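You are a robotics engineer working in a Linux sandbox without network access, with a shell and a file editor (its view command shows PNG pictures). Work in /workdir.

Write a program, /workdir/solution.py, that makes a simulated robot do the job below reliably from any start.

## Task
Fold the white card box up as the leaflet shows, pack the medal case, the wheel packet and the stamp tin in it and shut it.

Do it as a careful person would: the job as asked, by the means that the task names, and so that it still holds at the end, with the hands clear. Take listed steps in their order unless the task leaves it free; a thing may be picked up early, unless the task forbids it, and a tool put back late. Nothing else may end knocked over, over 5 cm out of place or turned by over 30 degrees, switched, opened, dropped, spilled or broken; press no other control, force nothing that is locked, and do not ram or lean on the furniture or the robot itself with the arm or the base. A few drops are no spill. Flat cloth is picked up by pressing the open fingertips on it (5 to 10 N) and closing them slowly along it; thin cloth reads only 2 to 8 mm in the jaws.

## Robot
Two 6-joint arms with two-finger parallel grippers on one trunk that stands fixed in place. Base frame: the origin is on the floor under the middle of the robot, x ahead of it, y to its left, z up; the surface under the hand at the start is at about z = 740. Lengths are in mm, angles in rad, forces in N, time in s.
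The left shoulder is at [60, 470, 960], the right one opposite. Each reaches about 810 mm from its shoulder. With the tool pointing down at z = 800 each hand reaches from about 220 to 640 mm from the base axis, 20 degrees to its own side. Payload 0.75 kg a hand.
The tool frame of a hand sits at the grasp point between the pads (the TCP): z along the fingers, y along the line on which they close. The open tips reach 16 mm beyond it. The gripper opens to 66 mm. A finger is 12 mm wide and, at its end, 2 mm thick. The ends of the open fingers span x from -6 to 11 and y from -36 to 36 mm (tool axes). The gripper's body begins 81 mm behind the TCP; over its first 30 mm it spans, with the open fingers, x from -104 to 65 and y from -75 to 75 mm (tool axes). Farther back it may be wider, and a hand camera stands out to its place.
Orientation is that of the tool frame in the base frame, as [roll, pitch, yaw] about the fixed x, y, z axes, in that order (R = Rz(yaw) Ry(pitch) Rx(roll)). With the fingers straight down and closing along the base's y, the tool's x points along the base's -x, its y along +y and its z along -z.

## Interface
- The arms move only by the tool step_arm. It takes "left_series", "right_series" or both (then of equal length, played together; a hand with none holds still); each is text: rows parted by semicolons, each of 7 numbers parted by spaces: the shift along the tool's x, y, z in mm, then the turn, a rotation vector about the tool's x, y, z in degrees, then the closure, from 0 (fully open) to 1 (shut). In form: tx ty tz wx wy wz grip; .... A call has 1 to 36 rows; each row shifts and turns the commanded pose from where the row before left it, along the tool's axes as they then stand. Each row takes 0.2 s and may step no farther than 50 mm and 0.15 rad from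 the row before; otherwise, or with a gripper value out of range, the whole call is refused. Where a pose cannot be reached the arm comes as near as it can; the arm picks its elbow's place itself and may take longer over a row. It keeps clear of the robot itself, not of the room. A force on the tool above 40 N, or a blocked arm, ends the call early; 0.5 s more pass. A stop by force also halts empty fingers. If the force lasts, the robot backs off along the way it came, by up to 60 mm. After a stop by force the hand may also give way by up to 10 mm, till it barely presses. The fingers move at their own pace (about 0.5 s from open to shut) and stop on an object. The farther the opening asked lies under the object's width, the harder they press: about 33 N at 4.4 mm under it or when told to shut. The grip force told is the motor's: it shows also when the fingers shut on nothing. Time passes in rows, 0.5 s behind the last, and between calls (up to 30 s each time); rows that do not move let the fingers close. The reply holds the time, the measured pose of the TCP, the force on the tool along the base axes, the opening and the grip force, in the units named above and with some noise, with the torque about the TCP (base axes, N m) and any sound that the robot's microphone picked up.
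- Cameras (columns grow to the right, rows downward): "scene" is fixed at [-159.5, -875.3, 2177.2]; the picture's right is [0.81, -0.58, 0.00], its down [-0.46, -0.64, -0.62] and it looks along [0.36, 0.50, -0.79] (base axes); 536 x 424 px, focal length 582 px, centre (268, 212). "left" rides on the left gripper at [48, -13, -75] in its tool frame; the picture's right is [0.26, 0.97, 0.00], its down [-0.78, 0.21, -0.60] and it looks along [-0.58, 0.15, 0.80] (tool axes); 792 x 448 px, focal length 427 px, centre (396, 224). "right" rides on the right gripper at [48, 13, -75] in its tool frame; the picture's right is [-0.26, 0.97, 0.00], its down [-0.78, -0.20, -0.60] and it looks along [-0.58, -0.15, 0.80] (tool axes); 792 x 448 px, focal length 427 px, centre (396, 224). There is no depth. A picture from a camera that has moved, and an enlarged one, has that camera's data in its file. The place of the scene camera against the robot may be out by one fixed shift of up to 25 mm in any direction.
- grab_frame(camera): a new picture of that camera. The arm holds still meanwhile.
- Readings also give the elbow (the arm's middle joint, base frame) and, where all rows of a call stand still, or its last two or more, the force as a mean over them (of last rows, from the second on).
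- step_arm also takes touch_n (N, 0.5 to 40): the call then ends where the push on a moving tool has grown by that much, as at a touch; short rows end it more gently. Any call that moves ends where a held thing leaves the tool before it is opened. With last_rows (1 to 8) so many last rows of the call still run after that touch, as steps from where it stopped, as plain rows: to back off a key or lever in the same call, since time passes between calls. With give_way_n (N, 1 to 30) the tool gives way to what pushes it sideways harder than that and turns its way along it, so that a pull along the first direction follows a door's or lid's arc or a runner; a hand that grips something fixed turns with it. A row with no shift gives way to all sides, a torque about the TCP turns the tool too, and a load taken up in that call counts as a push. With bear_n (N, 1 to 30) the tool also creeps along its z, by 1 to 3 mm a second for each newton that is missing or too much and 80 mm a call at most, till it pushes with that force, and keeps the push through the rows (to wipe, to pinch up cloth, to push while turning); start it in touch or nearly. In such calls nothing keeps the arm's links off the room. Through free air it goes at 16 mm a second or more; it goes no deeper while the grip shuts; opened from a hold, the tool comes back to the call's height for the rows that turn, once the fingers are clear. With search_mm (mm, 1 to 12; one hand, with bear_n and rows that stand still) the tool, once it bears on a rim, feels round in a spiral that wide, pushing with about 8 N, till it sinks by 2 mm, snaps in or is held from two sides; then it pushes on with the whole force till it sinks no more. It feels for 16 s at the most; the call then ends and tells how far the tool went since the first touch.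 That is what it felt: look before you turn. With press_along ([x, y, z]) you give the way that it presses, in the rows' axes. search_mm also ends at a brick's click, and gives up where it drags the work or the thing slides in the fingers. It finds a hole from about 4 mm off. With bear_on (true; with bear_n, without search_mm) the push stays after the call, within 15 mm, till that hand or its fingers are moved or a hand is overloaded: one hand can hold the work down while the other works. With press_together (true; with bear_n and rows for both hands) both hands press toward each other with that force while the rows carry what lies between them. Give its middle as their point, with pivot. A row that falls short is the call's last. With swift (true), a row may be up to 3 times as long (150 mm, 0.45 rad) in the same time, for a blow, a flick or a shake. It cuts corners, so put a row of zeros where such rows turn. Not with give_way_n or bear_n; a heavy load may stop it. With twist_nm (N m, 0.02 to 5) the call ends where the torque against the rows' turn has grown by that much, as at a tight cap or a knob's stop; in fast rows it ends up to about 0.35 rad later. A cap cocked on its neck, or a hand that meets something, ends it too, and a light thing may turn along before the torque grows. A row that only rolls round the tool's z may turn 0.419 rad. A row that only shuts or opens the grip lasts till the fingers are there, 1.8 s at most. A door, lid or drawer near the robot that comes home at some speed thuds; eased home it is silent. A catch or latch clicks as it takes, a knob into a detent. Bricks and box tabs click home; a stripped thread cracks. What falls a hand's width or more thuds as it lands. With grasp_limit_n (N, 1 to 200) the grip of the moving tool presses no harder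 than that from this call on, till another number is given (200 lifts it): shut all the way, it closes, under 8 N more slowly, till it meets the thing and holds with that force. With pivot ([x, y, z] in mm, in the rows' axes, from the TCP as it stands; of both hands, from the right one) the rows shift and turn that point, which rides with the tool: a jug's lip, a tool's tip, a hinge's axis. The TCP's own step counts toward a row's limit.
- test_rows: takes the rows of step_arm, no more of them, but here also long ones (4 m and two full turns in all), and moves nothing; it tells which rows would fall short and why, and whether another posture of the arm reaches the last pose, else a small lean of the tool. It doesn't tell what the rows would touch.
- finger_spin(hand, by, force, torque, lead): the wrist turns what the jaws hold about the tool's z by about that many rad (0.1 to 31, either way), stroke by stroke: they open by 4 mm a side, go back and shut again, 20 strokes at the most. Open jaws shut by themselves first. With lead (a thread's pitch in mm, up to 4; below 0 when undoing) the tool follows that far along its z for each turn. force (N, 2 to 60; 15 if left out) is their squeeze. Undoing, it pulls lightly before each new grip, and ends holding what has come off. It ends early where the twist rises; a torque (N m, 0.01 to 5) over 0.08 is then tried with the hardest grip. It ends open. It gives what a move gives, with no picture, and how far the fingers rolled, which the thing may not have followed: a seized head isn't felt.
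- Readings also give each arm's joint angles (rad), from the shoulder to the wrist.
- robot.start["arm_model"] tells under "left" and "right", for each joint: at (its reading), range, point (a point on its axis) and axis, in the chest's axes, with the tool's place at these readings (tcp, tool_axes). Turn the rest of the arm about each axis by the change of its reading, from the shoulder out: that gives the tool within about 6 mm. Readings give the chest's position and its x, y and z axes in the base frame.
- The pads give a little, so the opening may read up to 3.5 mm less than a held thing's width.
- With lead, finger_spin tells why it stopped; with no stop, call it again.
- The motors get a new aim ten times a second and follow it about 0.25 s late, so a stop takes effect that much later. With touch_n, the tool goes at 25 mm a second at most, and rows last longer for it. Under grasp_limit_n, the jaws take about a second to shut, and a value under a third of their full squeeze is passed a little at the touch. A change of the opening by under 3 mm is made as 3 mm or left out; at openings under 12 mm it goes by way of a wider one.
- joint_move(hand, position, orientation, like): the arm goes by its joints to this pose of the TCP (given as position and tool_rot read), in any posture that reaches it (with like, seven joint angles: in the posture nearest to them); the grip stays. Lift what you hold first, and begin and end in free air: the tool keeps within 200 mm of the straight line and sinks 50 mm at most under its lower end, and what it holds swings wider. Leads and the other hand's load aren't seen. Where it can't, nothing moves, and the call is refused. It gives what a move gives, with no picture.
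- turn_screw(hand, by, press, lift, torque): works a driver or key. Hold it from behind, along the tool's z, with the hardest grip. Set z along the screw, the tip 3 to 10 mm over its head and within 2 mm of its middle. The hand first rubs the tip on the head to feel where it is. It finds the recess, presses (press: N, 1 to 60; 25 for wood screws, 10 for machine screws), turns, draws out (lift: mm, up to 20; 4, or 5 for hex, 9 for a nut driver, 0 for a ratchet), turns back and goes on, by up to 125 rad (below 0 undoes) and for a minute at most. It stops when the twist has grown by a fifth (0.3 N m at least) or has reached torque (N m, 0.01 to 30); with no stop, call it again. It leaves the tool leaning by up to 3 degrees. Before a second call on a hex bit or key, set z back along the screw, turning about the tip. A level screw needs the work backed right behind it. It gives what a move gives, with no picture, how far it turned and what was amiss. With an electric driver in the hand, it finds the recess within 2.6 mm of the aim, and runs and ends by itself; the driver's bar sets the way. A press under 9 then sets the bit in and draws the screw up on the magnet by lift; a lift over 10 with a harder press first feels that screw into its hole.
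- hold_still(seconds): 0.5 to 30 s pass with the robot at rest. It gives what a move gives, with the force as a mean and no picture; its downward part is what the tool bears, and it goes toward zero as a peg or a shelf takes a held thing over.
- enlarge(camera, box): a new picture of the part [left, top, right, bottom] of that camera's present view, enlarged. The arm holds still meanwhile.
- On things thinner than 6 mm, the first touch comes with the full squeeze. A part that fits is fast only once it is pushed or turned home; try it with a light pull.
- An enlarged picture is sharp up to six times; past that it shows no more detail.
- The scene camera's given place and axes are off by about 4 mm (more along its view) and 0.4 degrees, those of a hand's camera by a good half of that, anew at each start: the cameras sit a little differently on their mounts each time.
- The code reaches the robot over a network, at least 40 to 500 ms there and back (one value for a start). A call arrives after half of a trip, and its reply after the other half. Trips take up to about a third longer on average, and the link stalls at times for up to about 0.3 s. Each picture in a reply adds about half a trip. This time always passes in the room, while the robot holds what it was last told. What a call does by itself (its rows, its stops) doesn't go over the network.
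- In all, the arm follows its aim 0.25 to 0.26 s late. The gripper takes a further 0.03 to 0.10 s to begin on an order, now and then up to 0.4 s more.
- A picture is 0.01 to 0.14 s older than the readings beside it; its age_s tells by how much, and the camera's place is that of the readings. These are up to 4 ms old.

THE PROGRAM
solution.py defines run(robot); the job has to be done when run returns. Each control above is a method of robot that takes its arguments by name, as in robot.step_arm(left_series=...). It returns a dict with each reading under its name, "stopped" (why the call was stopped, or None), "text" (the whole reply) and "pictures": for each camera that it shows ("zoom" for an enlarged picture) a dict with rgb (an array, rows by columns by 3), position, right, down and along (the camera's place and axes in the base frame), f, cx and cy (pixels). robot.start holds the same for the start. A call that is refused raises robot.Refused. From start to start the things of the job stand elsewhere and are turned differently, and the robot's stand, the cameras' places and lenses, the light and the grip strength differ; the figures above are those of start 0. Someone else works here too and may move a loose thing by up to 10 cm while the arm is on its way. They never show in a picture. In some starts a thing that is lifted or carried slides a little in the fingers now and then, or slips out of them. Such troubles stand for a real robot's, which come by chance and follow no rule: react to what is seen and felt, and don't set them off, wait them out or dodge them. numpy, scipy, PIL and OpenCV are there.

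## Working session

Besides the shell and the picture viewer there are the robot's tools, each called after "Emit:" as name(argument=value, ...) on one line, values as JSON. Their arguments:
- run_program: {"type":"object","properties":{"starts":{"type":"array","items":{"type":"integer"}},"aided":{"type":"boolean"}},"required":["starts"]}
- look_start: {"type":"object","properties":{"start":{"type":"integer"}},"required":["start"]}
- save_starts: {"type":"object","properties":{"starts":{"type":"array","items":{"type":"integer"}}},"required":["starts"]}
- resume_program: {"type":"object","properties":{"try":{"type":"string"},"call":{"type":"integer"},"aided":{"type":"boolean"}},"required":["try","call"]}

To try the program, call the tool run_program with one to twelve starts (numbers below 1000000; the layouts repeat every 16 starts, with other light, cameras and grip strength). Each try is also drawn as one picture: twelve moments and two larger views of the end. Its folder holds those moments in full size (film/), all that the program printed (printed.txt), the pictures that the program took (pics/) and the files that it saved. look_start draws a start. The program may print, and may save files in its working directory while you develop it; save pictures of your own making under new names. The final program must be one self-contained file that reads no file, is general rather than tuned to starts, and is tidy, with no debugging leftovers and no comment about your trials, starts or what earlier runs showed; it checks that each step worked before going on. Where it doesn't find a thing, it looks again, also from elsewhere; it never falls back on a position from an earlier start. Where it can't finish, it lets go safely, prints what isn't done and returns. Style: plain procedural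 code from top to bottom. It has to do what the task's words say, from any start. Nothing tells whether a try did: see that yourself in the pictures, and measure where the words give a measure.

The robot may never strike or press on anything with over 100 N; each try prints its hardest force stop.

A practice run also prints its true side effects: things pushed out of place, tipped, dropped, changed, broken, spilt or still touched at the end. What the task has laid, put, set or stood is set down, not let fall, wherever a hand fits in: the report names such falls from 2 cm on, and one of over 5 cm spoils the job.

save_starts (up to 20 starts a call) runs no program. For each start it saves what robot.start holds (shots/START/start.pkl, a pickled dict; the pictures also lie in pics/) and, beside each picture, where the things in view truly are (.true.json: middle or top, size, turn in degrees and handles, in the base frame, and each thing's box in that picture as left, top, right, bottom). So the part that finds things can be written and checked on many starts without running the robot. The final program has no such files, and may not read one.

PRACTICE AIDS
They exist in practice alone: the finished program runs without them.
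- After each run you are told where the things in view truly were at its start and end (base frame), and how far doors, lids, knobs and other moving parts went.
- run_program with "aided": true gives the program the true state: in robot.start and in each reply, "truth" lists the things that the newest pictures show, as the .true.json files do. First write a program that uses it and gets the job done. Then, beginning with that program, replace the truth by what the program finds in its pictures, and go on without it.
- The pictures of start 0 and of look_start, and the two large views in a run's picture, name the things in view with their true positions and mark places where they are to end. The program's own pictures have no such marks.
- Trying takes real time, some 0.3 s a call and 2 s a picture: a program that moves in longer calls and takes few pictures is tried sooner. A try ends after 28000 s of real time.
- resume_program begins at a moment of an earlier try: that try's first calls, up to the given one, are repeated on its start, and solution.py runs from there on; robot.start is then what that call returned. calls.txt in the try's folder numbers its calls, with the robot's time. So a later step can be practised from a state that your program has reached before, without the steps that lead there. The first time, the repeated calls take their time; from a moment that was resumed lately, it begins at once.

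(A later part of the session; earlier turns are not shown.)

```bash
cd /workdir; cat dev/x_lib.py
```

```text
def over(name,tops,targets,spots,F,low=55,Hf=14):
    t0=time.time(); a0=state['folds'].get(name,0)
    cost,P,tg,T,grip=plan_push(name,[a0,(a0+tops[-1])/2,tops[-1]],targets,spots,state['folds'])
    H=other_hand(P); print(name,'cost %.1f'%cost,P,tg,np.round(T[:,2],2),grip[0],np.round(grip[1][:,2],2),round(time.time()-t0,1))
    hold=lambda z=3,f=0,fx=NO_PUSH: hold_pose(grip,z,fx-f*UP)
    def arc(a,f=0,up=0):
        p,i,_=poke({**state['folds'],name:a},name,tg,T); return at(p+up*UP,T,0,f*i)
    go(H,hold(100)); go(P,arc(a0-12,0,80))
    both(6,**{H:[hold(10)],P:[arc(a0-12,0,20)]}); trim(H,P)
    both(3,**{H:[hold(),hold(3,Hf)],P:[arc(a0-12)]}); a=a0
    par=PANELS[name][0]
    for top in tops:
        o='  '
        for b in np.linspace(a,top,4)[1:]:
            move(P,*[arc(c,F) for c in np.linspace(a,b,4)],step=4); a=b; o+=' %d:%s'%(b,ff(name,par))
        still(25); move(P,*[arc(c,0) for c in np.linspace(top,low,8)],step=5); a=low; print(o,'rest',ff(name,par),true_box())
    both(6,**{H:[hold(),hold(100)],P:[arc(low,0,80)]})
    cheat()
def tool(t): return axes(lean(t,Y),Y)
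def low(y,z,t,op,fy=0,fz=0): return pad_at(vec(0,y,z),tool(t),Y,op,vec(0,fy,fz))
def front_hold(H,P):
    sw=judge(P,[(pad_at(vec(0,-83,25),tool(0),Y,66),[]),(pad_at(vec(0,-83,40),tool(45),Y,66),[])])[1]
    cost,grip,_=choose_hold(H,[(0,vec(0,y,0)) for y in(40,60)],standing(state['folds']),sw); state['grip']=grip
def hold(z=3,f=0,fx=0): return hold_pose(state['grip'],z,-fx*Y-f*UP)
def out(c,a,r):
    a=np.radians(a); rad,i=-np.cos(a)*Y+np.sin(a)*UP,np.cos(a)*UP+np.sin(a)*Y; return vec(0,c,1.5)+r*rad-1.5*i,rad,i
def precrease(P='right',H='left',top=165,Hf=16):
    op=30; L=49.8; N=13; T=tool(6); c=-133
    def flat(o,h,f=0,dn=0): return pad_at(out(c,0,L+o)[0]+h*UP,T,Y,op,f*Y-dn*UP)
    def arc(a,f,t): p,r,i=out(c,a,L); return pad_at(p,T,Y,op,-f*r+t*i)
    def arc2(a,f):
        p,r,i=out(c,a,L); p=p-9*UP if a<=90 else out(c,a,L-9)[0]+(a-90)/90*4*UP
        if a<45: i=unit(i-r*(45-a)/30)
        return pad_at(p,T,Y,op,f*i)
    front_hold(H,P)
    go(H,hold(90)); go(P,flat(10,70))
    both(6,**{H:[hold(12)],P:[flat(10,12)]}); trim(H,P)
    both(3,**{H:[hold(),hold(3,Hf)],P:[flat(10,0),flat(10,0,0,9)]}); o='  dn %s'%err(P)
    both(3,**{H:[hold(3,Hf,6)],P:[flat(0,0,12,7)]}); o+=' in %s'%err(P)
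    both(3,**{H:[hold(3,Hf,N*.5)],P:[flat(0,0,N,4),flat(0,0,N,0)]}); o+=' un %s'%err(P)
    for a in(10,25,40,55,70,85): move(P,arc(a,N-a/10,min(a*.15,3)),step=3); o+=' %s'%ff(*W)
    both(3,**{H:[hold(3,Hf)],P:[arc(a,0,0),flat(-20,50),flat(6,40),flat(6,4)]})
    o+=' rest '+ff(*W)
    move(P,flat(6,2),flat(0,4),step=3)
    move(P,*[arc2(a,4) for a in np.linspace(40,top,6)],step=3); o+=' %s %s'%(ff(*W),err(P))
    move(P,*[arc2(a,0) for a in np.linspace(top,70,5)],flat(-10,45),flat(-10,90),step=4)
    print(o,'rest',ff(*W),ff(*E),true_box())
def raise_front(P='right',H='left',Hf=16):
    L=49.5
    def arc(a,r,f,t): p,rad,i=out(-81.5,a,r); return pad_at(p,tool(45),Y,66,-f*rad+t*i)
    move(P,low(-160,110,6,66),low(-175,70,45,66),low(-142,30,45,66),low(-142,8,45,66)); trim(P)
    move(P,low(-142,1.4,45,66),low(-142,1.4,45,66,0,-8),step=3); o='dn %s'%err(P)
    both(3,**{H:[hold(3,Hf,6)],P:[low(-131,1.4,45,66,12,-6)]}); o+=' in %s %s'%(err(P),ff(*W))
    move(P,low(-131,1.4,45,66,12,0),*[arc(a,L,12-a/5,4) for a in(10,20,30)],step=3); print(o,ff(*W)); o=''
    for a,r in((35,42),(50,40),(65,40),(80,40),(92,41)): move(P,arc(a,r,0,6),step=3); o+=' %d:%s,%s'%(a,ff(*W),ff(*E))
    print(o,true_box())
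def press_ears(P='right'):
    opts=[(abs(t)*.05,axes(lean(t,Y),r*X)) for t in(0,15,30) for r in(1,-1)]
    def pose(T,z,f=0): return at(vec(0,-81,z)-3.5*T[:,0],T,66,-f*UP)
    cost,T,_=choose(P,opts,lambda T:[(pose(T,40),[]),(pose(T,100),[])]); print(cost,T[:,2],T[:,1])
    go(P,pose(T,110)); move(P,pose(T,62)); trim(P)
    move(P,pose(T,38),pose(T,38,5),step=3); print(ff(*E),err(P)); move(P,pose(T,110)); print(ff(*E))
def tuck(psi,f,r=38):
    a=np.radians(psi); y,z=-74.7+r*np.cos(a)+1.5*np.sin(a),49.5-r*np.sin(a)+1.5*np.cos(a)
    t=np.radians(np.interp(psi,(-30,0,30,70),(38,18,5,-3))); op=(y+83)/np.cos(t)
    return low(-83,z-op*np.sin(t),np.degrees(t),op,np.interp(psi,(0,60),(5,1)),-f)
def tuck(psi,z0,f,fy,r=33):
    a=np.radians(psi); y,z=-74.7+r*np.cos(a)+1.5*np.sin(a),49.5-r*np.sin(a)+1.5*np.cos(a)
    return low(-83,z0,np.degrees(np.arctan2(z-z0,y+83)),np.hypot(z-z0,y+83),fy,-f)
def stiffness(hand,q):
    tips=[p+TIP*R[:,2] for p,R in (forward(hand,q+d) for d in np.vstack([np.zeros(6),1e-4*np.eye(6)]))]
    J=(np.array(tips[1:])-tips[0])/1e-4
    return np.linalg.inv(J.T@(J/STIFFNESS[:,None]))
def miss(hand):
    (p,R),(pa,Ra)=pose_now(hand),pose_aimed(hand); return pa+TIP*Ra[:,2]-p-TIP*R[:,2]
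def follow(hand,poses,limit=8,gain=.7,extra=NO_PUSH,log=None):
    for p,R,op,push in poses:
        move(hand,(p,R,op,push+extra),step=3)
        if log: print('   ',log(),err(hand),np.round(rot_z(-state['box'][2])@(push+extra),1))
        extra=extra+gain*stiffness(hand,state['aim'][hand])@miss(hand); extra=extra*min(1,limit/(np.linalg.norm(extra)+1e-9))
    return extra
def pinch_side(P,s,y=-30):
    opts=[(abs(t)*.05,(t,r)) for t in range(-30,31,10) for r in(1,-1)]
    def pose(o,z,op,tilt=0):
        Q=rot_y(np.radians(-s*tilt)); return at(vec(86.6*s,y,1.5)+Q@vec(0,0,z),Q@axes(lean(o[0],Y),o[1]*X),op)
    cost,o,_=choose(P,opts,lambda o:[(pose(o,25,30),[]),(pose(o,90,30),[])]); print(cost,o)
    go(P,pose(o,100,36,-6)); move(P,pose(o,60,36,-6)); trim(P)
    move(P,pose(o,24,36,-6),pose(o,24,16,0),pose(o,24,0,6),step=4); still(.5); print(ff(*E),err(P),opn(P))
    move(P,pose(o,24,30,0),pose(o,100,30,0),step=6); print(ff(*E))
def raise_front(P='right',H='left',Hf=16):
    L=49.5
    def arc(a,r,f,t): p,rad,i=out(-81.5,a,r); return pad_at(p,tool(45),Y,66,-f*rad+t*i)
    go(P,low(-175,90,45,66)); move(P,low(-175,70,45,66),low(-142,30,45,66),low(-142,8,45,66)); trim(P)
    move(P,low(-142,1.4,45,66),low(-142,1.4,45,66,0,-8),step=3); o='dn %s'%err(P)
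    both(3,**{H:[hold(3,Hf,6)],P:[low(-131,1.4,45,66,12,-6)]}); o+=' in %s %s'%(err(P),ff(*W))
    move(P,low(-131,1.4,45,66,12,0),*[arc(a,L,12-a/5,4) for a in(10,20,30)],step=3); print(o,ff(*W)); o=''
    return follow(P,[arc(a,r,0,3) for a,r in((35,40),(45,37),(55,37),(65,37),(75,36),(83,33),(90,30))],log=lambda:ff(*W)+' '+ff(*E))
def raise_front(P='right',H='left',Hf=16):
    L=49.5; log=lambda:ff(*W)+' '+ff(*E)
    def arc(a,r,f,t,tl=45): p,rad,i=out(-81.5,a,r); return pad_at(p,tool(tl),Y,66,-f*rad+t*i)
    go(P,low(-175,90,45,66)); move(P,low(-175,70,45,66),low(-142,30,45,66),low(-142,8,45,66)); trim(P)
    move(P,low(-142,1.4,45,66),low(-142,1.4,45,66,0,-8),step=3); o='dn %s'%err(P)
    both(3,**{H:[hold(3,Hf,6)],P:[low(-131,1.4,45,66,12,-6)]}); o+=' in %s %s'%(err(P),ff(*W))
    move(P,low(-131,1.4,45,66,12,0),*[arc(a,L,12-a/5,4) for a in(10,20,30)],step=3); print(o,ff(*W)); o=''
    move(P,*[arc(a,L,12-a/6,4) for a in(40,50,60,68)],step=3); print(log(),err(P))
    both(4,**{H:[hold(3,Hf,2)],P:[arc(68,L,0,0),arc(50,L+3,0,0),low(-135,35,45,66),low(-130,22,50,66)]}); print(log(),err(P)); trim(P); save('b')
    return follow(P,[arc(a,r,0,(a-30)/20,50) for a,r in((35,37),(45,37),(55,37),(65,37),(75,37),(83,35),(89,32))],gain=.5,log=log)
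def lift(name,shifts,spots,N=13,tilt=6,Hf=17,op=30,top=140,F=5):
    t0=time.time(); cost,P,shift,T,grip=plan_raise(name,[(0,s) for s in shifts],spots,state['folds'],tilt)
    H=other_hand(P); print(name,'cost %.1f'%cost,P,shift,np.round(T[:,2],2),grip[0],np.round(grip[1][:,2],2),round(time.time()-t0,1))
    _,n,along,L=crease(name); par=PANELS[name][0]
    hold=lambda z=3,f=0,fx=0: hold_pose(grip,z,fx*n-f*UP)
    def flat(out,h,f=0,dn=0): return pad_at(outside(name,0,L+out,shift)[0]+h*UP,T,-n,op,-f*n-dn*UP)
    def arc(a,f,t):
        p,r,i=outside(name,a,L,shift); return pad_at(p,T,-n,op,-f*r+t*i)
    def arc2(a,f):
        p,r,i=outside(name,a,L,shift)
        p=p-9*UP if a<=90 else outside(name,a,L-9,shift)[0]
        if a<45: i=unit(i-r*(45-a)/30)
        return pad_at(p,T,-n,op,f*i)
    go(H,hold(100)); go(P,flat(10,90))
    both(6,**{H:[hold(14)],P:[flat(10,12)]}); trim(H,P)
    both(3,**{H:[hold(),hold(3,Hf)],P:[flat(10,0),flat(10,0,0,9)]}); o='  dn %s'%err(P)
    both(3,**{H:[hold(3,Hf,N*.5)],P:[flat(0,0,N,7)]}); o+=' in %s'%err(P)
    move(P,flat(0,0,N,4),flat(0,0,N,0),*[arc(a,N,min(a*.3,6)) for a in(8,16,24,32,40,48)],step=3); o+=' '+ff(name,par)
    both(3,**{H:[hold(3,Hf)],P:[arc(48,0,0),flat(6,34),flat(6,4)]})
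    print(o,'rest',ff(name),true_box()); o='  '
    move(P,flat(6,2),flat(0,2),step=3); e=NO_PUSH
    for a in np.linspace(25,top,7):
        e=follow(P,[arc2(a,F*min(1,a/120))],8,.5,e); o+=' %d:%s %s'%(a,ff(name),err(P))
    move(P,*[arc2(a,0) for a in np.linspace(top,70,6)],step=4)
    print(o,'rest',ff(name),true_box())
    both(6,**{H:[hold(),hold(100)],P:[flat(-15,40),flat(-15,100)]})
    cheat()
def lift_test(name,shifts,spots,trials,Hf=18,op=30):
    cost,P,shift,T,grip=plan_raise(name,[(0,s) for s in shifts],spots,state['folds'],6)
    H=other_hand(P); print(name,'cost %.1f'%cost,P,shift,np.round(T[:,2],2),grip[0],np.round(grip[1][:,2],2))
    _,n,along,L=crease(name); par=PANELS[name][0]
    hold=lambda z=3,f=0,fx=0: hold_pose(grip,z,fx*n-f*UP)
    def flat(out,h,f=0,dn=0): return pad_at(outside(name,0,L+out,shift)[0]+h*UP,T,-n,op,-f*n-dn*UP)
    def arc(a,f,t):
        p,r,i=outside(name,a,L,shift); return pad_at(p,T,-n,op,-f*r+t*i)
    go(H,hold(100)); go(P,flat(10,90))
    both(6,**{H:[hold(14)],P:[flat(10,12)]}); trim(H,P)
    for N in trials:
        both(3,**{H:[hold(),hold(3,Hf)],P:[flat(10,0),flat(10,0,0,9)]}); o='N %d dn %s'%(N,err(P))
        both(3,**{H:[hold(3,Hf,N*.55)],P:[flat(0,0,N,7)]}); o+=' in %s'%err(P)
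        move(P,flat(0,0,N,4),flat(0,0,N,0),step=3); print(o,' un %s'%err(P),boxF(P))
        for a in(4,8,12,16,24,32,40):
            move(P,arc(a,N,min(a*.3,6)),step=3); print('  ',a,ff(name,par),np.round(tipb(P)-(rot_z(-state['box'][2])@(arc(0,0,0)[0]+TIP*arc(0,0,0)[1][:,2]-box_frame(state['box'])[1])),1),boxF(P))
        both(3,**{H:[hold(3,Hf)],P:[arc(40,0,0),flat(10,34),flat(10,12)]}); print('rest',ff(name),true_box())
        if truth()[1].get(name,0)>4: break
def lift(name,shifts,spots,N=14,tilt=6,Hf=17,op=30,top=140,F=5):
    t0=time.time(); cost,P,shift,T,grip=plan_raise(name,[(0,s) for s in shifts],spots,state['folds'],tilt)
    H=other_hand(P); print(name,'cost %.1f'%cost,P,shift,np.round(T[:,2],2),grip[0],np.round(grip[1][:,2],2),round(time.time()-t0,1))
    _,n,along,L=crease(name); par=PANELS[name][0]
    hold=lambda z=3,f=0,fx=0: hold_pose(grip,z,fx*n-f*UP)
    def flat(out,h,f=0,dn=0): return pad_at(outside(name,0,L+out,shift)[0]+h*UP,T,-n,op,-f*n-dn*UP)
    def arc(a,f,t,drop=0):
        p,r,i=outside(name,a,L,shift)
        p=p-drop*UP if a<=90 else outside(name,a,L-drop,shift)[0]
        return pad_at(p,T,-n,op,-f*r+t*i)
    go(H,hold(100)); go(P,flat(10,90))
    both(6,**{H:[hold(14)],P:[flat(10,12)]}); trim(H,P)
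    both(3,**{H:[hold(),hold(3,Hf)],P:[flat(10,0),flat(10,0,0,9)]}); o='  dn %s'%err(P)
    both(3,**{H:[hold(3,Hf,N*.5)],P:[flat(0,0,N,7)]}); o+=' in %s'%err(P)
    move(P,flat(0,0,N,4),flat(0,0,N,0),*[arc(a,N,min(a*.3,5)) for a in(9,18,28)],step=4); o+=' %s %s'%(ff(name,par),err(P))
    keep=state['trim'][P]; k=rise(P,arc(28,N,5)); o+=' rise%d %s %s'%(k,ff(name),err(P)); state['trim'][P]=keep
    both(4,**{H:[hold(3,Hf)],P:[arc(28,0,0),flat(8,20),flat(8,0),flat(8,0,0,6)]}); o+=' rest '+ff(name)
    both(3,**{H:[hold(3,Hf,5)],P:[flat(0,0,10,4)]}); o+=' in %s %s'%(err(P),ff(name))
    move(P,flat(0,0,10,0),arc(18,10,3,5),arc(30,8,3,6),step=4); o+=' %s %s'%(ff(name),err(P))
    k=rise(P,arc(30,8,3,6)); move(P,arc(42,5,3,8),step=4); o+=' rise%d %s %s'%(k,ff(name),err(P)); state['trim'][P]=keep
    print(o,true_box()); o='  '; e=NO_PUSH
    for a in np.linspace(60,top,6):
        e=follow(P,[arc(a,0,F*min(1,a/120),9)],8,.5,e); o+=' %d:%s %s'%(a,ff(name),err(P))
    both(4,**{H:[hold(3,Hf)],P:[arc(a,0,0,9) for a in np.linspace(top,70,6)]})
    print(o,'rest',ff(name),true_box())
    both(6,**{H:[hold(),hold(100)],P:[flat(-15,40),flat(-15,100)]})
    cheat()

def rise(hand,pose,limit=9,tries=4):
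    """go to pose and add lift until the tips are as high as asked"""
    p,R,op,push=pose; extra=0; K=stiffness(hand,state['aim'][hand])
    for k in range(tries):
        lack=miss(hand)[2]
        if lack<2.5: break
        extra+=min(lack*.7,6); move(hand,(p+extra*UP,R,op,push),step=3) if False else None
        state['trim'][hand]=state['trim'][hand]-(inverse(hand,p+min(lack*.7,6)*UP,R,like=state['aim'][hand],strict=False)-inverse(hand,p,R,like=state['aim'][hand],strict=False))
        move(hand,pose)
    return k
def slip_test(name,P,shift,spots,trials,Hf=17):
    H=other_hand(P); _,n,along,L=crease(name); side_dir=along*np.sign(along@rot_z(-state['box'][2])@(box_frame(state['box'])[1]-shoulder(P)))
    def tool(side,tilt):
        Q=rot(np.radians(tilt)*np.cross(UP,n))
        return min((axes(Q@lean(side,side_dir),r*Q@n) for r in(1,-1)),key=lambda T:judge(P,[(pad_at(outside(name,0,L,shift)[0],T,-n,30),[])])[0])
    js=[judge(P,[(pad_at(outside(name,0,L,shift)[0],tool(s,t),-n,30),[])]) for s,t,N in trials]
    cost,grip,_=choose_hold(H,[(0,s) for s in spots],standing(state['folds']),np.vstack([j[1] for j in js])); print(name,[round(j[0]) for j in js],round(cost),grip[0]); assert cost<25
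    hold=lambda z=3,f=0,fx=0: hold_pose(grip,z,fx*n-f*UP)
    go(H,hold(100)); move(H,hold(14)); trim(H); move(H,hold(),hold(3,Hf),step=3)
    for side,tilt,N in trials:
        T=tool(side,tilt)
        def flat(out,h,f=0,dn=0): return pad_at(outside(name,0,L+out,shift)[0]+h*UP,T,-n,30,-f*n-dn*UP)
        def arc(a,f,t): p,r,i=outside(name,a,L,shift); return pad_at(p,T,-n,30,-f*r+t*i)
        go(P,flat(8,60)); move(P,flat(8,12)); trim(P)
        move(P,flat(8,0),flat(8,0,0,7),step=3)
        both(3,**{H:[hold(3,Hf,4)],P:[flat(0,0,10,5)]}); o='%d %d N%d in %s'%(side,tilt,N,err(P))
        both(3,**{H:[hold(3,Hf,N*.4)],P:[flat(0,0,N,0)]}); z0=tipb(P)[2]
        for a in range(3,23,3):
            move(P,arc(a,N,a*.15),step=1)
            def rec(): w=truth()[1].get(name,0); return ' %.1f(%.1f)'%(w,tipb(P)[2]-z0-L*np.sin(np.radians(w)))
            o+=rec()
            if a==9: still(8); o+=' wait'+rec()
            if np.linalg.norm(err(P)[:2])>9: o+=' slip'; break
        both(3,**{H:[hold(3,Hf)],P:[arc(a,0,0),flat(8,25),flat(8,60)]}); print(o,'rest',ff(name))
    both(6,**{H:[hold(),hold(100)],P:[flat(8,100)]}); cheat()
def pinch(folds,name,spot,way,roll,op,push=NO_PUSH,back=0):
    Q,t=panel_frames({**state['folds'],**folds})[name]; T=axes(Q@way,roll*Q[:,2])
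    return at(Q@vec(*spot,0)+t-back*T[:,2]-2.5*T[:,0],T,op,push)
def best(hand,opts,steps,but,other=None):
    c,o,sw=choose(hand,[(0,o) for o in opts],lambda o:[(p,standing({**state['folds'],**f},but=but)) for f,p in steps(o)],other); print('  plan',hand,'%.1f'%c,o); assert c<30; return o,sw
def press(H,spots,sw,card=None,f=16):
    c,grip,_=choose_hold(H,[(0,vec(*s,0)) for s in spots],card or standing(state['folds']),sw); print('  hold %.1f'%c,grip[0]); assert c<30
    go(H,hold_pose(grip,110)); move(H,hold_pose(grip,12)); trim(H); move(H,hold_pose(grip),hold_pose(grip,3,-f*UP),step=3); state['grip']=grip
def unpress(H): move(H,hold_pose(state['grip']),hold_pose(state['grip'],110))
def true_goods():
    for t in state['reply']['truth']:
        if t['name'] in GOODS:
            c=vec(417,15,0); p=c+rot_z(-.010)@(vec(*t['centre'])-c); state['goods'][t['name']]=vec(p[0]+1.3,p[1]-5.4,np.radians(t['yaw'])-.01)
SLOTS={'medal case':(40,-19),'stamp tin':(-32,-19),'wheel packet':(0,41)}
def pack(name):
    place=state['goods'].pop(name); size=GOODS[name]; card=standing(state['folds'])
    def grasp(o,z,op): 
        T=rot_z(place[2]+o[0]*np.pi/2)@axes(lean(o[1],X),Y); return vec(*place[:2],TABLE+z)-TIP*T[:,2]-3*T[:,0],T,op,NO_PUSH
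    def drop(o,z,op):
        T=rot_z(o[2]*np.pi)@axes(lean(o[1],X),Y); return at(vec(*SLOTS[name],z+3)-3*T[:,0],T,op)
    opts=[(abs(t)*.1,(k,t,f)) for k in range(4) if k%2==0 or size[0]==size[1] for t in range(-40,41,10) for f in(0,1)]
    c,o,_,h=min([(*choose(h,opts,lambda o:[(grasp(o,6,66),card),(grasp(o,100,66),card),(drop(o,100,size[1]),card),(drop(o,6,size[1]+4),card)]),h) for h in HANDS],key=lambda e:e[0])
    print(name,h,round(c),o)
    go(h,grasp(o,110,66)); move(h,grasp(o,30,66)); trim(h); move(h,grasp(o,6,66),step=4); move(h,grasp(o,6,0),grasp_limit_n=12); still(1); print(opn(h))
    move(h,grasp(o,110,0)); go(h,drop(o,110,0)); move(h,drop(o,30,0)); trim(h); move(h,drop(o,6,0),step=4); print(err(h),opn(h))
    move(h,drop(o,6,size[1]+6)); move(h,drop(o,110,size[1]+6),grasp_limit_n=200); play({h:swing_path(h,park_joints(h))})
def corner_pinch(t,r,op=0,back=0):
    T=axes(lean(t,X),r*Y); return at(vec(-55,-78,26)-back*T[:,2],T,op)
def lid_tip(b,l,d,t,op,r,off=0,f=0):
    """upper finger tip on the lid's outer face"""
    Q,o=panel_frames({'back':b,'lid':l})['lid']; T=axes(lean(t,-Y),r*Y); up=-r*T[:,1]
    return at(o+Q@vec(0,129.7+d,-2.5-off)-op/2*up-3.5*T[:,0],T,op,f*Q[:,2])
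def back_tip(b,t,r,f=0,rad=38,dn=0):
    p,_,i=outside('back',b,rad,0); T=axes(lean(t,-Y),r*Y); up=-r*T[:,1]
    return at(p+33*up-3.5*T[:,0],T,66,f*i-dn*UP)
A=('back','lid','flap'); WW=('wing+','wing-'); LID=['back','lid','flap','wing+','wing-']
def peek(tag,*h):
    r=state['robot'].grab_frame(camera='scene'); state['reply']['truth']=r['truth']; b=truth()[0]
    print(tag,ff(*A),ff(*WW),ff('side+','side-'),*[err(x) for x in h],*((np.round(b['centre']),b['yaw'],b['tilt']) if b else ()))
def corner_pinch(t,r,op=0,back=0):
    T=axes(lean(t,X),r*Y); return at(vec(-25,-78,28+back)-3*T[:,0],T,op)
def front_tip(y,z,t,r,f=0,dn=0):
    T=axes(lean(t,Y),r*Y); return at(vec(0,y-2,z)-3.5*T[:,0],T,0,f*Y-dn*UP)

def back_tip(b,t,r,f=0,rad=36,dn=0,op=66):
    p,_,i=outside('back',b,rad,0); T=axes(lean(t,-Y),r*Y); up=-r*T[:,1]
    return at(p+op/2*up-3.5*T[:,0],T,op,f*i-dn*UP)
def wing_pinch(b,l,r,op=0,back=0,t=48):
    Q,o=panel_frames({'back':b,'lid':l})['lid']; T=Q@axes(lean(t,-Y),r*X)
    return at(o+Q@vec(-81.9,222,20)-back*T[:,2]-3*T[:,0],T,op)
def together(step,**poses):
    paths={h:[] for h in poses}; start={h:None for h in poses}
    for k in range(max(map(len,poses.values()))):
        seg={h:straight_path(h,[p[min(k,len(p)-1)]],step,start[h]) for h,p in poses.items()}; n=max(map(len,seg.values()))
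        for h in poses: paths[h]+=[seg[h][int((i+1)*len(seg[h])/n-1e-9)] for i in range(n)]; start[h]=paths[h][-1]
    return play(paths)
def slide2(goal,B,F):
    start=state['box']; way=np.r_[(goal-start)[:2],wrap(goal[2]-start[2])]; g={}
    for h,spot in((B,vec(0,200,0)),(F,vec(0,-50,0))):
        c,g[h],_=choose(h,hold_options([(0,spot)]),lambda grip:[(hold_pose(grip,70),[]),(hold_pose(grip),[]),(carried(hold_pose(grip),goal),[]),(carried(hold_pose(grip,70),goal),[])]); print('  slide',h,round(c))
        go(h,hold_pose(g[h],90))
    together(8,**{h:[hold_pose(g[h],10)] for h in g}); trim(*g)
    together(3,**{h:[hold_pose(g[h]),hold_pose(g[h],CARD,-8*UP)] for h in g})
    def dr(h):
        d=carried(hold_pose(g[h]),goal)[0]-hold_pose(g[h])[0]; return 3*d/max(10,np.linalg.norm(d))
    together(6,**{h:[carried(hold_pose(g[h],CARD,-8*UP),start+way*s,dr(h)) for s in np.linspace(.1,1,10)] for h in g}); print('  ',err(B),err(F))
    state['box']=goal; together(5,**{h:[hold_pose(g[h],CARD,-4*UP),hold_pose(g[h]),hold_pose(g[h],90)] for h in g})
def pry(B,F,s,N=10,top=48):
    n=vec(.367*s,.93,0); Qt=rot(np.radians(6)*np.cross(UP,n))
    def pose(T,a,out=0,h=0,f=0,t=0):
        Q,o=panel_frames({'lid':a})['lid']; return pad_at(o+Q@(vec(100*s,269.3,-1.5)+out*n)+h*UP,T,-n,30,Q@(t*UP-f*n))
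    opts=[(abs(side)*.1,axes(Qt@lean(side,np.cross(UP,n)),r*Qt@n)) for side in(-20,-10,0,10,20) for r in(1,-1)]
    c,T,sw=choose(B,opts,lambda T:[(pose(T,0),[]),(pose(T,top),[])])
    c2,grip,_=choose(F,[(0.04*t,(vec(33*s,108,0),axes(lean(t,Y),r*X))) for t in(10,25,40) for r in(1,-1)],lambda g:[(hold_pose(g),standing({'lid':top})),(hold_pose(g,70),[])],sw); print('pry',round(c),round(c2))
    hold=lambda z=3,f=0,fx=0: hold_pose(grip,z,fx*n-f*UP)
    go(F,hold(100)); go(B,pose(T,0,10,90)); together(6,**{F:[hold(14)],B:[pose(T,0,10,12)]}); trim(F,B)
    together(3,**{F:[hold(),hold(3,15)],B:[pose(T,0,10),pose(T,0,10,0,0,-8)]}); o='  dn %s'%err(B)
    together(3,**{F:[hold(3,15,N*.5)],B:[pose(T,0,0,0,N,-6)]}); o+=' in %s'%err(B)
    move(B,pose(T,0,0,0,N,0),step=3); a0=0
    for a in(4,10,20,34,top):
        move(B,*[pose(T,b,0,0,N,min(b/15,1.3)) for b in np.linspace(a0,a,3)[1:]],step=4); a0=a; o+=' %d:%s %s'%(a,ff('lid'),err(B))
    still(15); print(o,ff('lid'))
    together(4,**{F:[hold(3,15)],B:[pose(T,top*.7,0,0,3),pose(T,top*.6,10),pose(T,top*.6,25,40)]}); move(F,hold(),hold(100))
def wedge(name,y,B,F,spots,top=60):
    """push a side that hangs in the air up with the shut fingers"""
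    s=1 if name[-1]=='+' else -1; beta=state['folds']['lid']-4; Qb=rot_x(np.radians(-beta)); c0=vec(0,129.7,1.5)
    def pose(T,a,f=0,out=0,up=0):
        p,r,i=outside(name,a,48,y*-s); p=c0+Qb@(p-c0); tip=p+10*T[:,2]+(7+out)*s*X+up*UP
        return at(tip,T,0,f*unit(-s*X+.5*UP))
    opts=[(abs(side)*.05,axes(lean(side,Y),r*X)) for side in range(-45,46,9) for r in(1,-1)]; plans=[]
    for F in HANDS:
        c,T,sw=choose(F,opts,lambda T:[(pose(T,0,0,10),[]),(pose(T,top),[]),(pose(T,0,0,10,60),[])]); B=other_hand(F)
        c2,grip,_=choose_hold(B,[(0,vec(*p,0)) for p in spots],[],sw); plans.append((c+c2,c,c2,T,grip,F,B))
    _,c,c2,T,grip,F,B=min(plans,key=lambda p:p[0]); print(F,end=' '); print(name,'%.0f %.0f'%(c,c2),T is not None and T[:,2],grip and (grip[0],grip[1][:,2]))
    go(B,hold_pose(grip,110)); move(B,hold_pose(grip,40)); trim(B); move(B,hold_pose(grip),hold_pose(grip,3,-16*UP),step=3); print('  tilt',ff('lid','back'),truth()[0] and truth()[0]['tilt'])
    go(F,pose(T,0,0,12,80)); move(F,pose(T,0,0,12)); trim(F); o='  '
    for a in(0,15,30,45,top):
        move(F,pose(T,a,min(4,a/5)),step=3); o+=' %d:%s %s'%(a,ff(name,'lid'),err(F))
    still(10); print(o); move(F,pose(T,30),pose(T,10,0,10),pose(T,10,0,10,80)); move(B,hold_pose(grip),hold_pose(grip,110))
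def carry(goal,B):
    start=state['box']; way=np.r_[(goal-start)[:2],wrap(goal[2]-start[2])]; f={'flap':max(0,30-state['folds']['lid'])}
    P=lambda r,op=0,back=0: pinch(f,'flap',(0,305),-Y,r,op,back=back)
    r,_=best(B,(1,-1),lambda r:[({},P(r)),({},carried(P(r),goal))],LID)
    go(B,P(r,40,70)); trim(B); move(B,P(r,40)); move(B,P(r)); print('  carry',opn(B))
    move(B,*[carried(P(r),start+way*s) for s in np.linspace(.2,1,5)]); state['box']=goal; move(B,P(r,40)); move(B,P(r,40,70))
```

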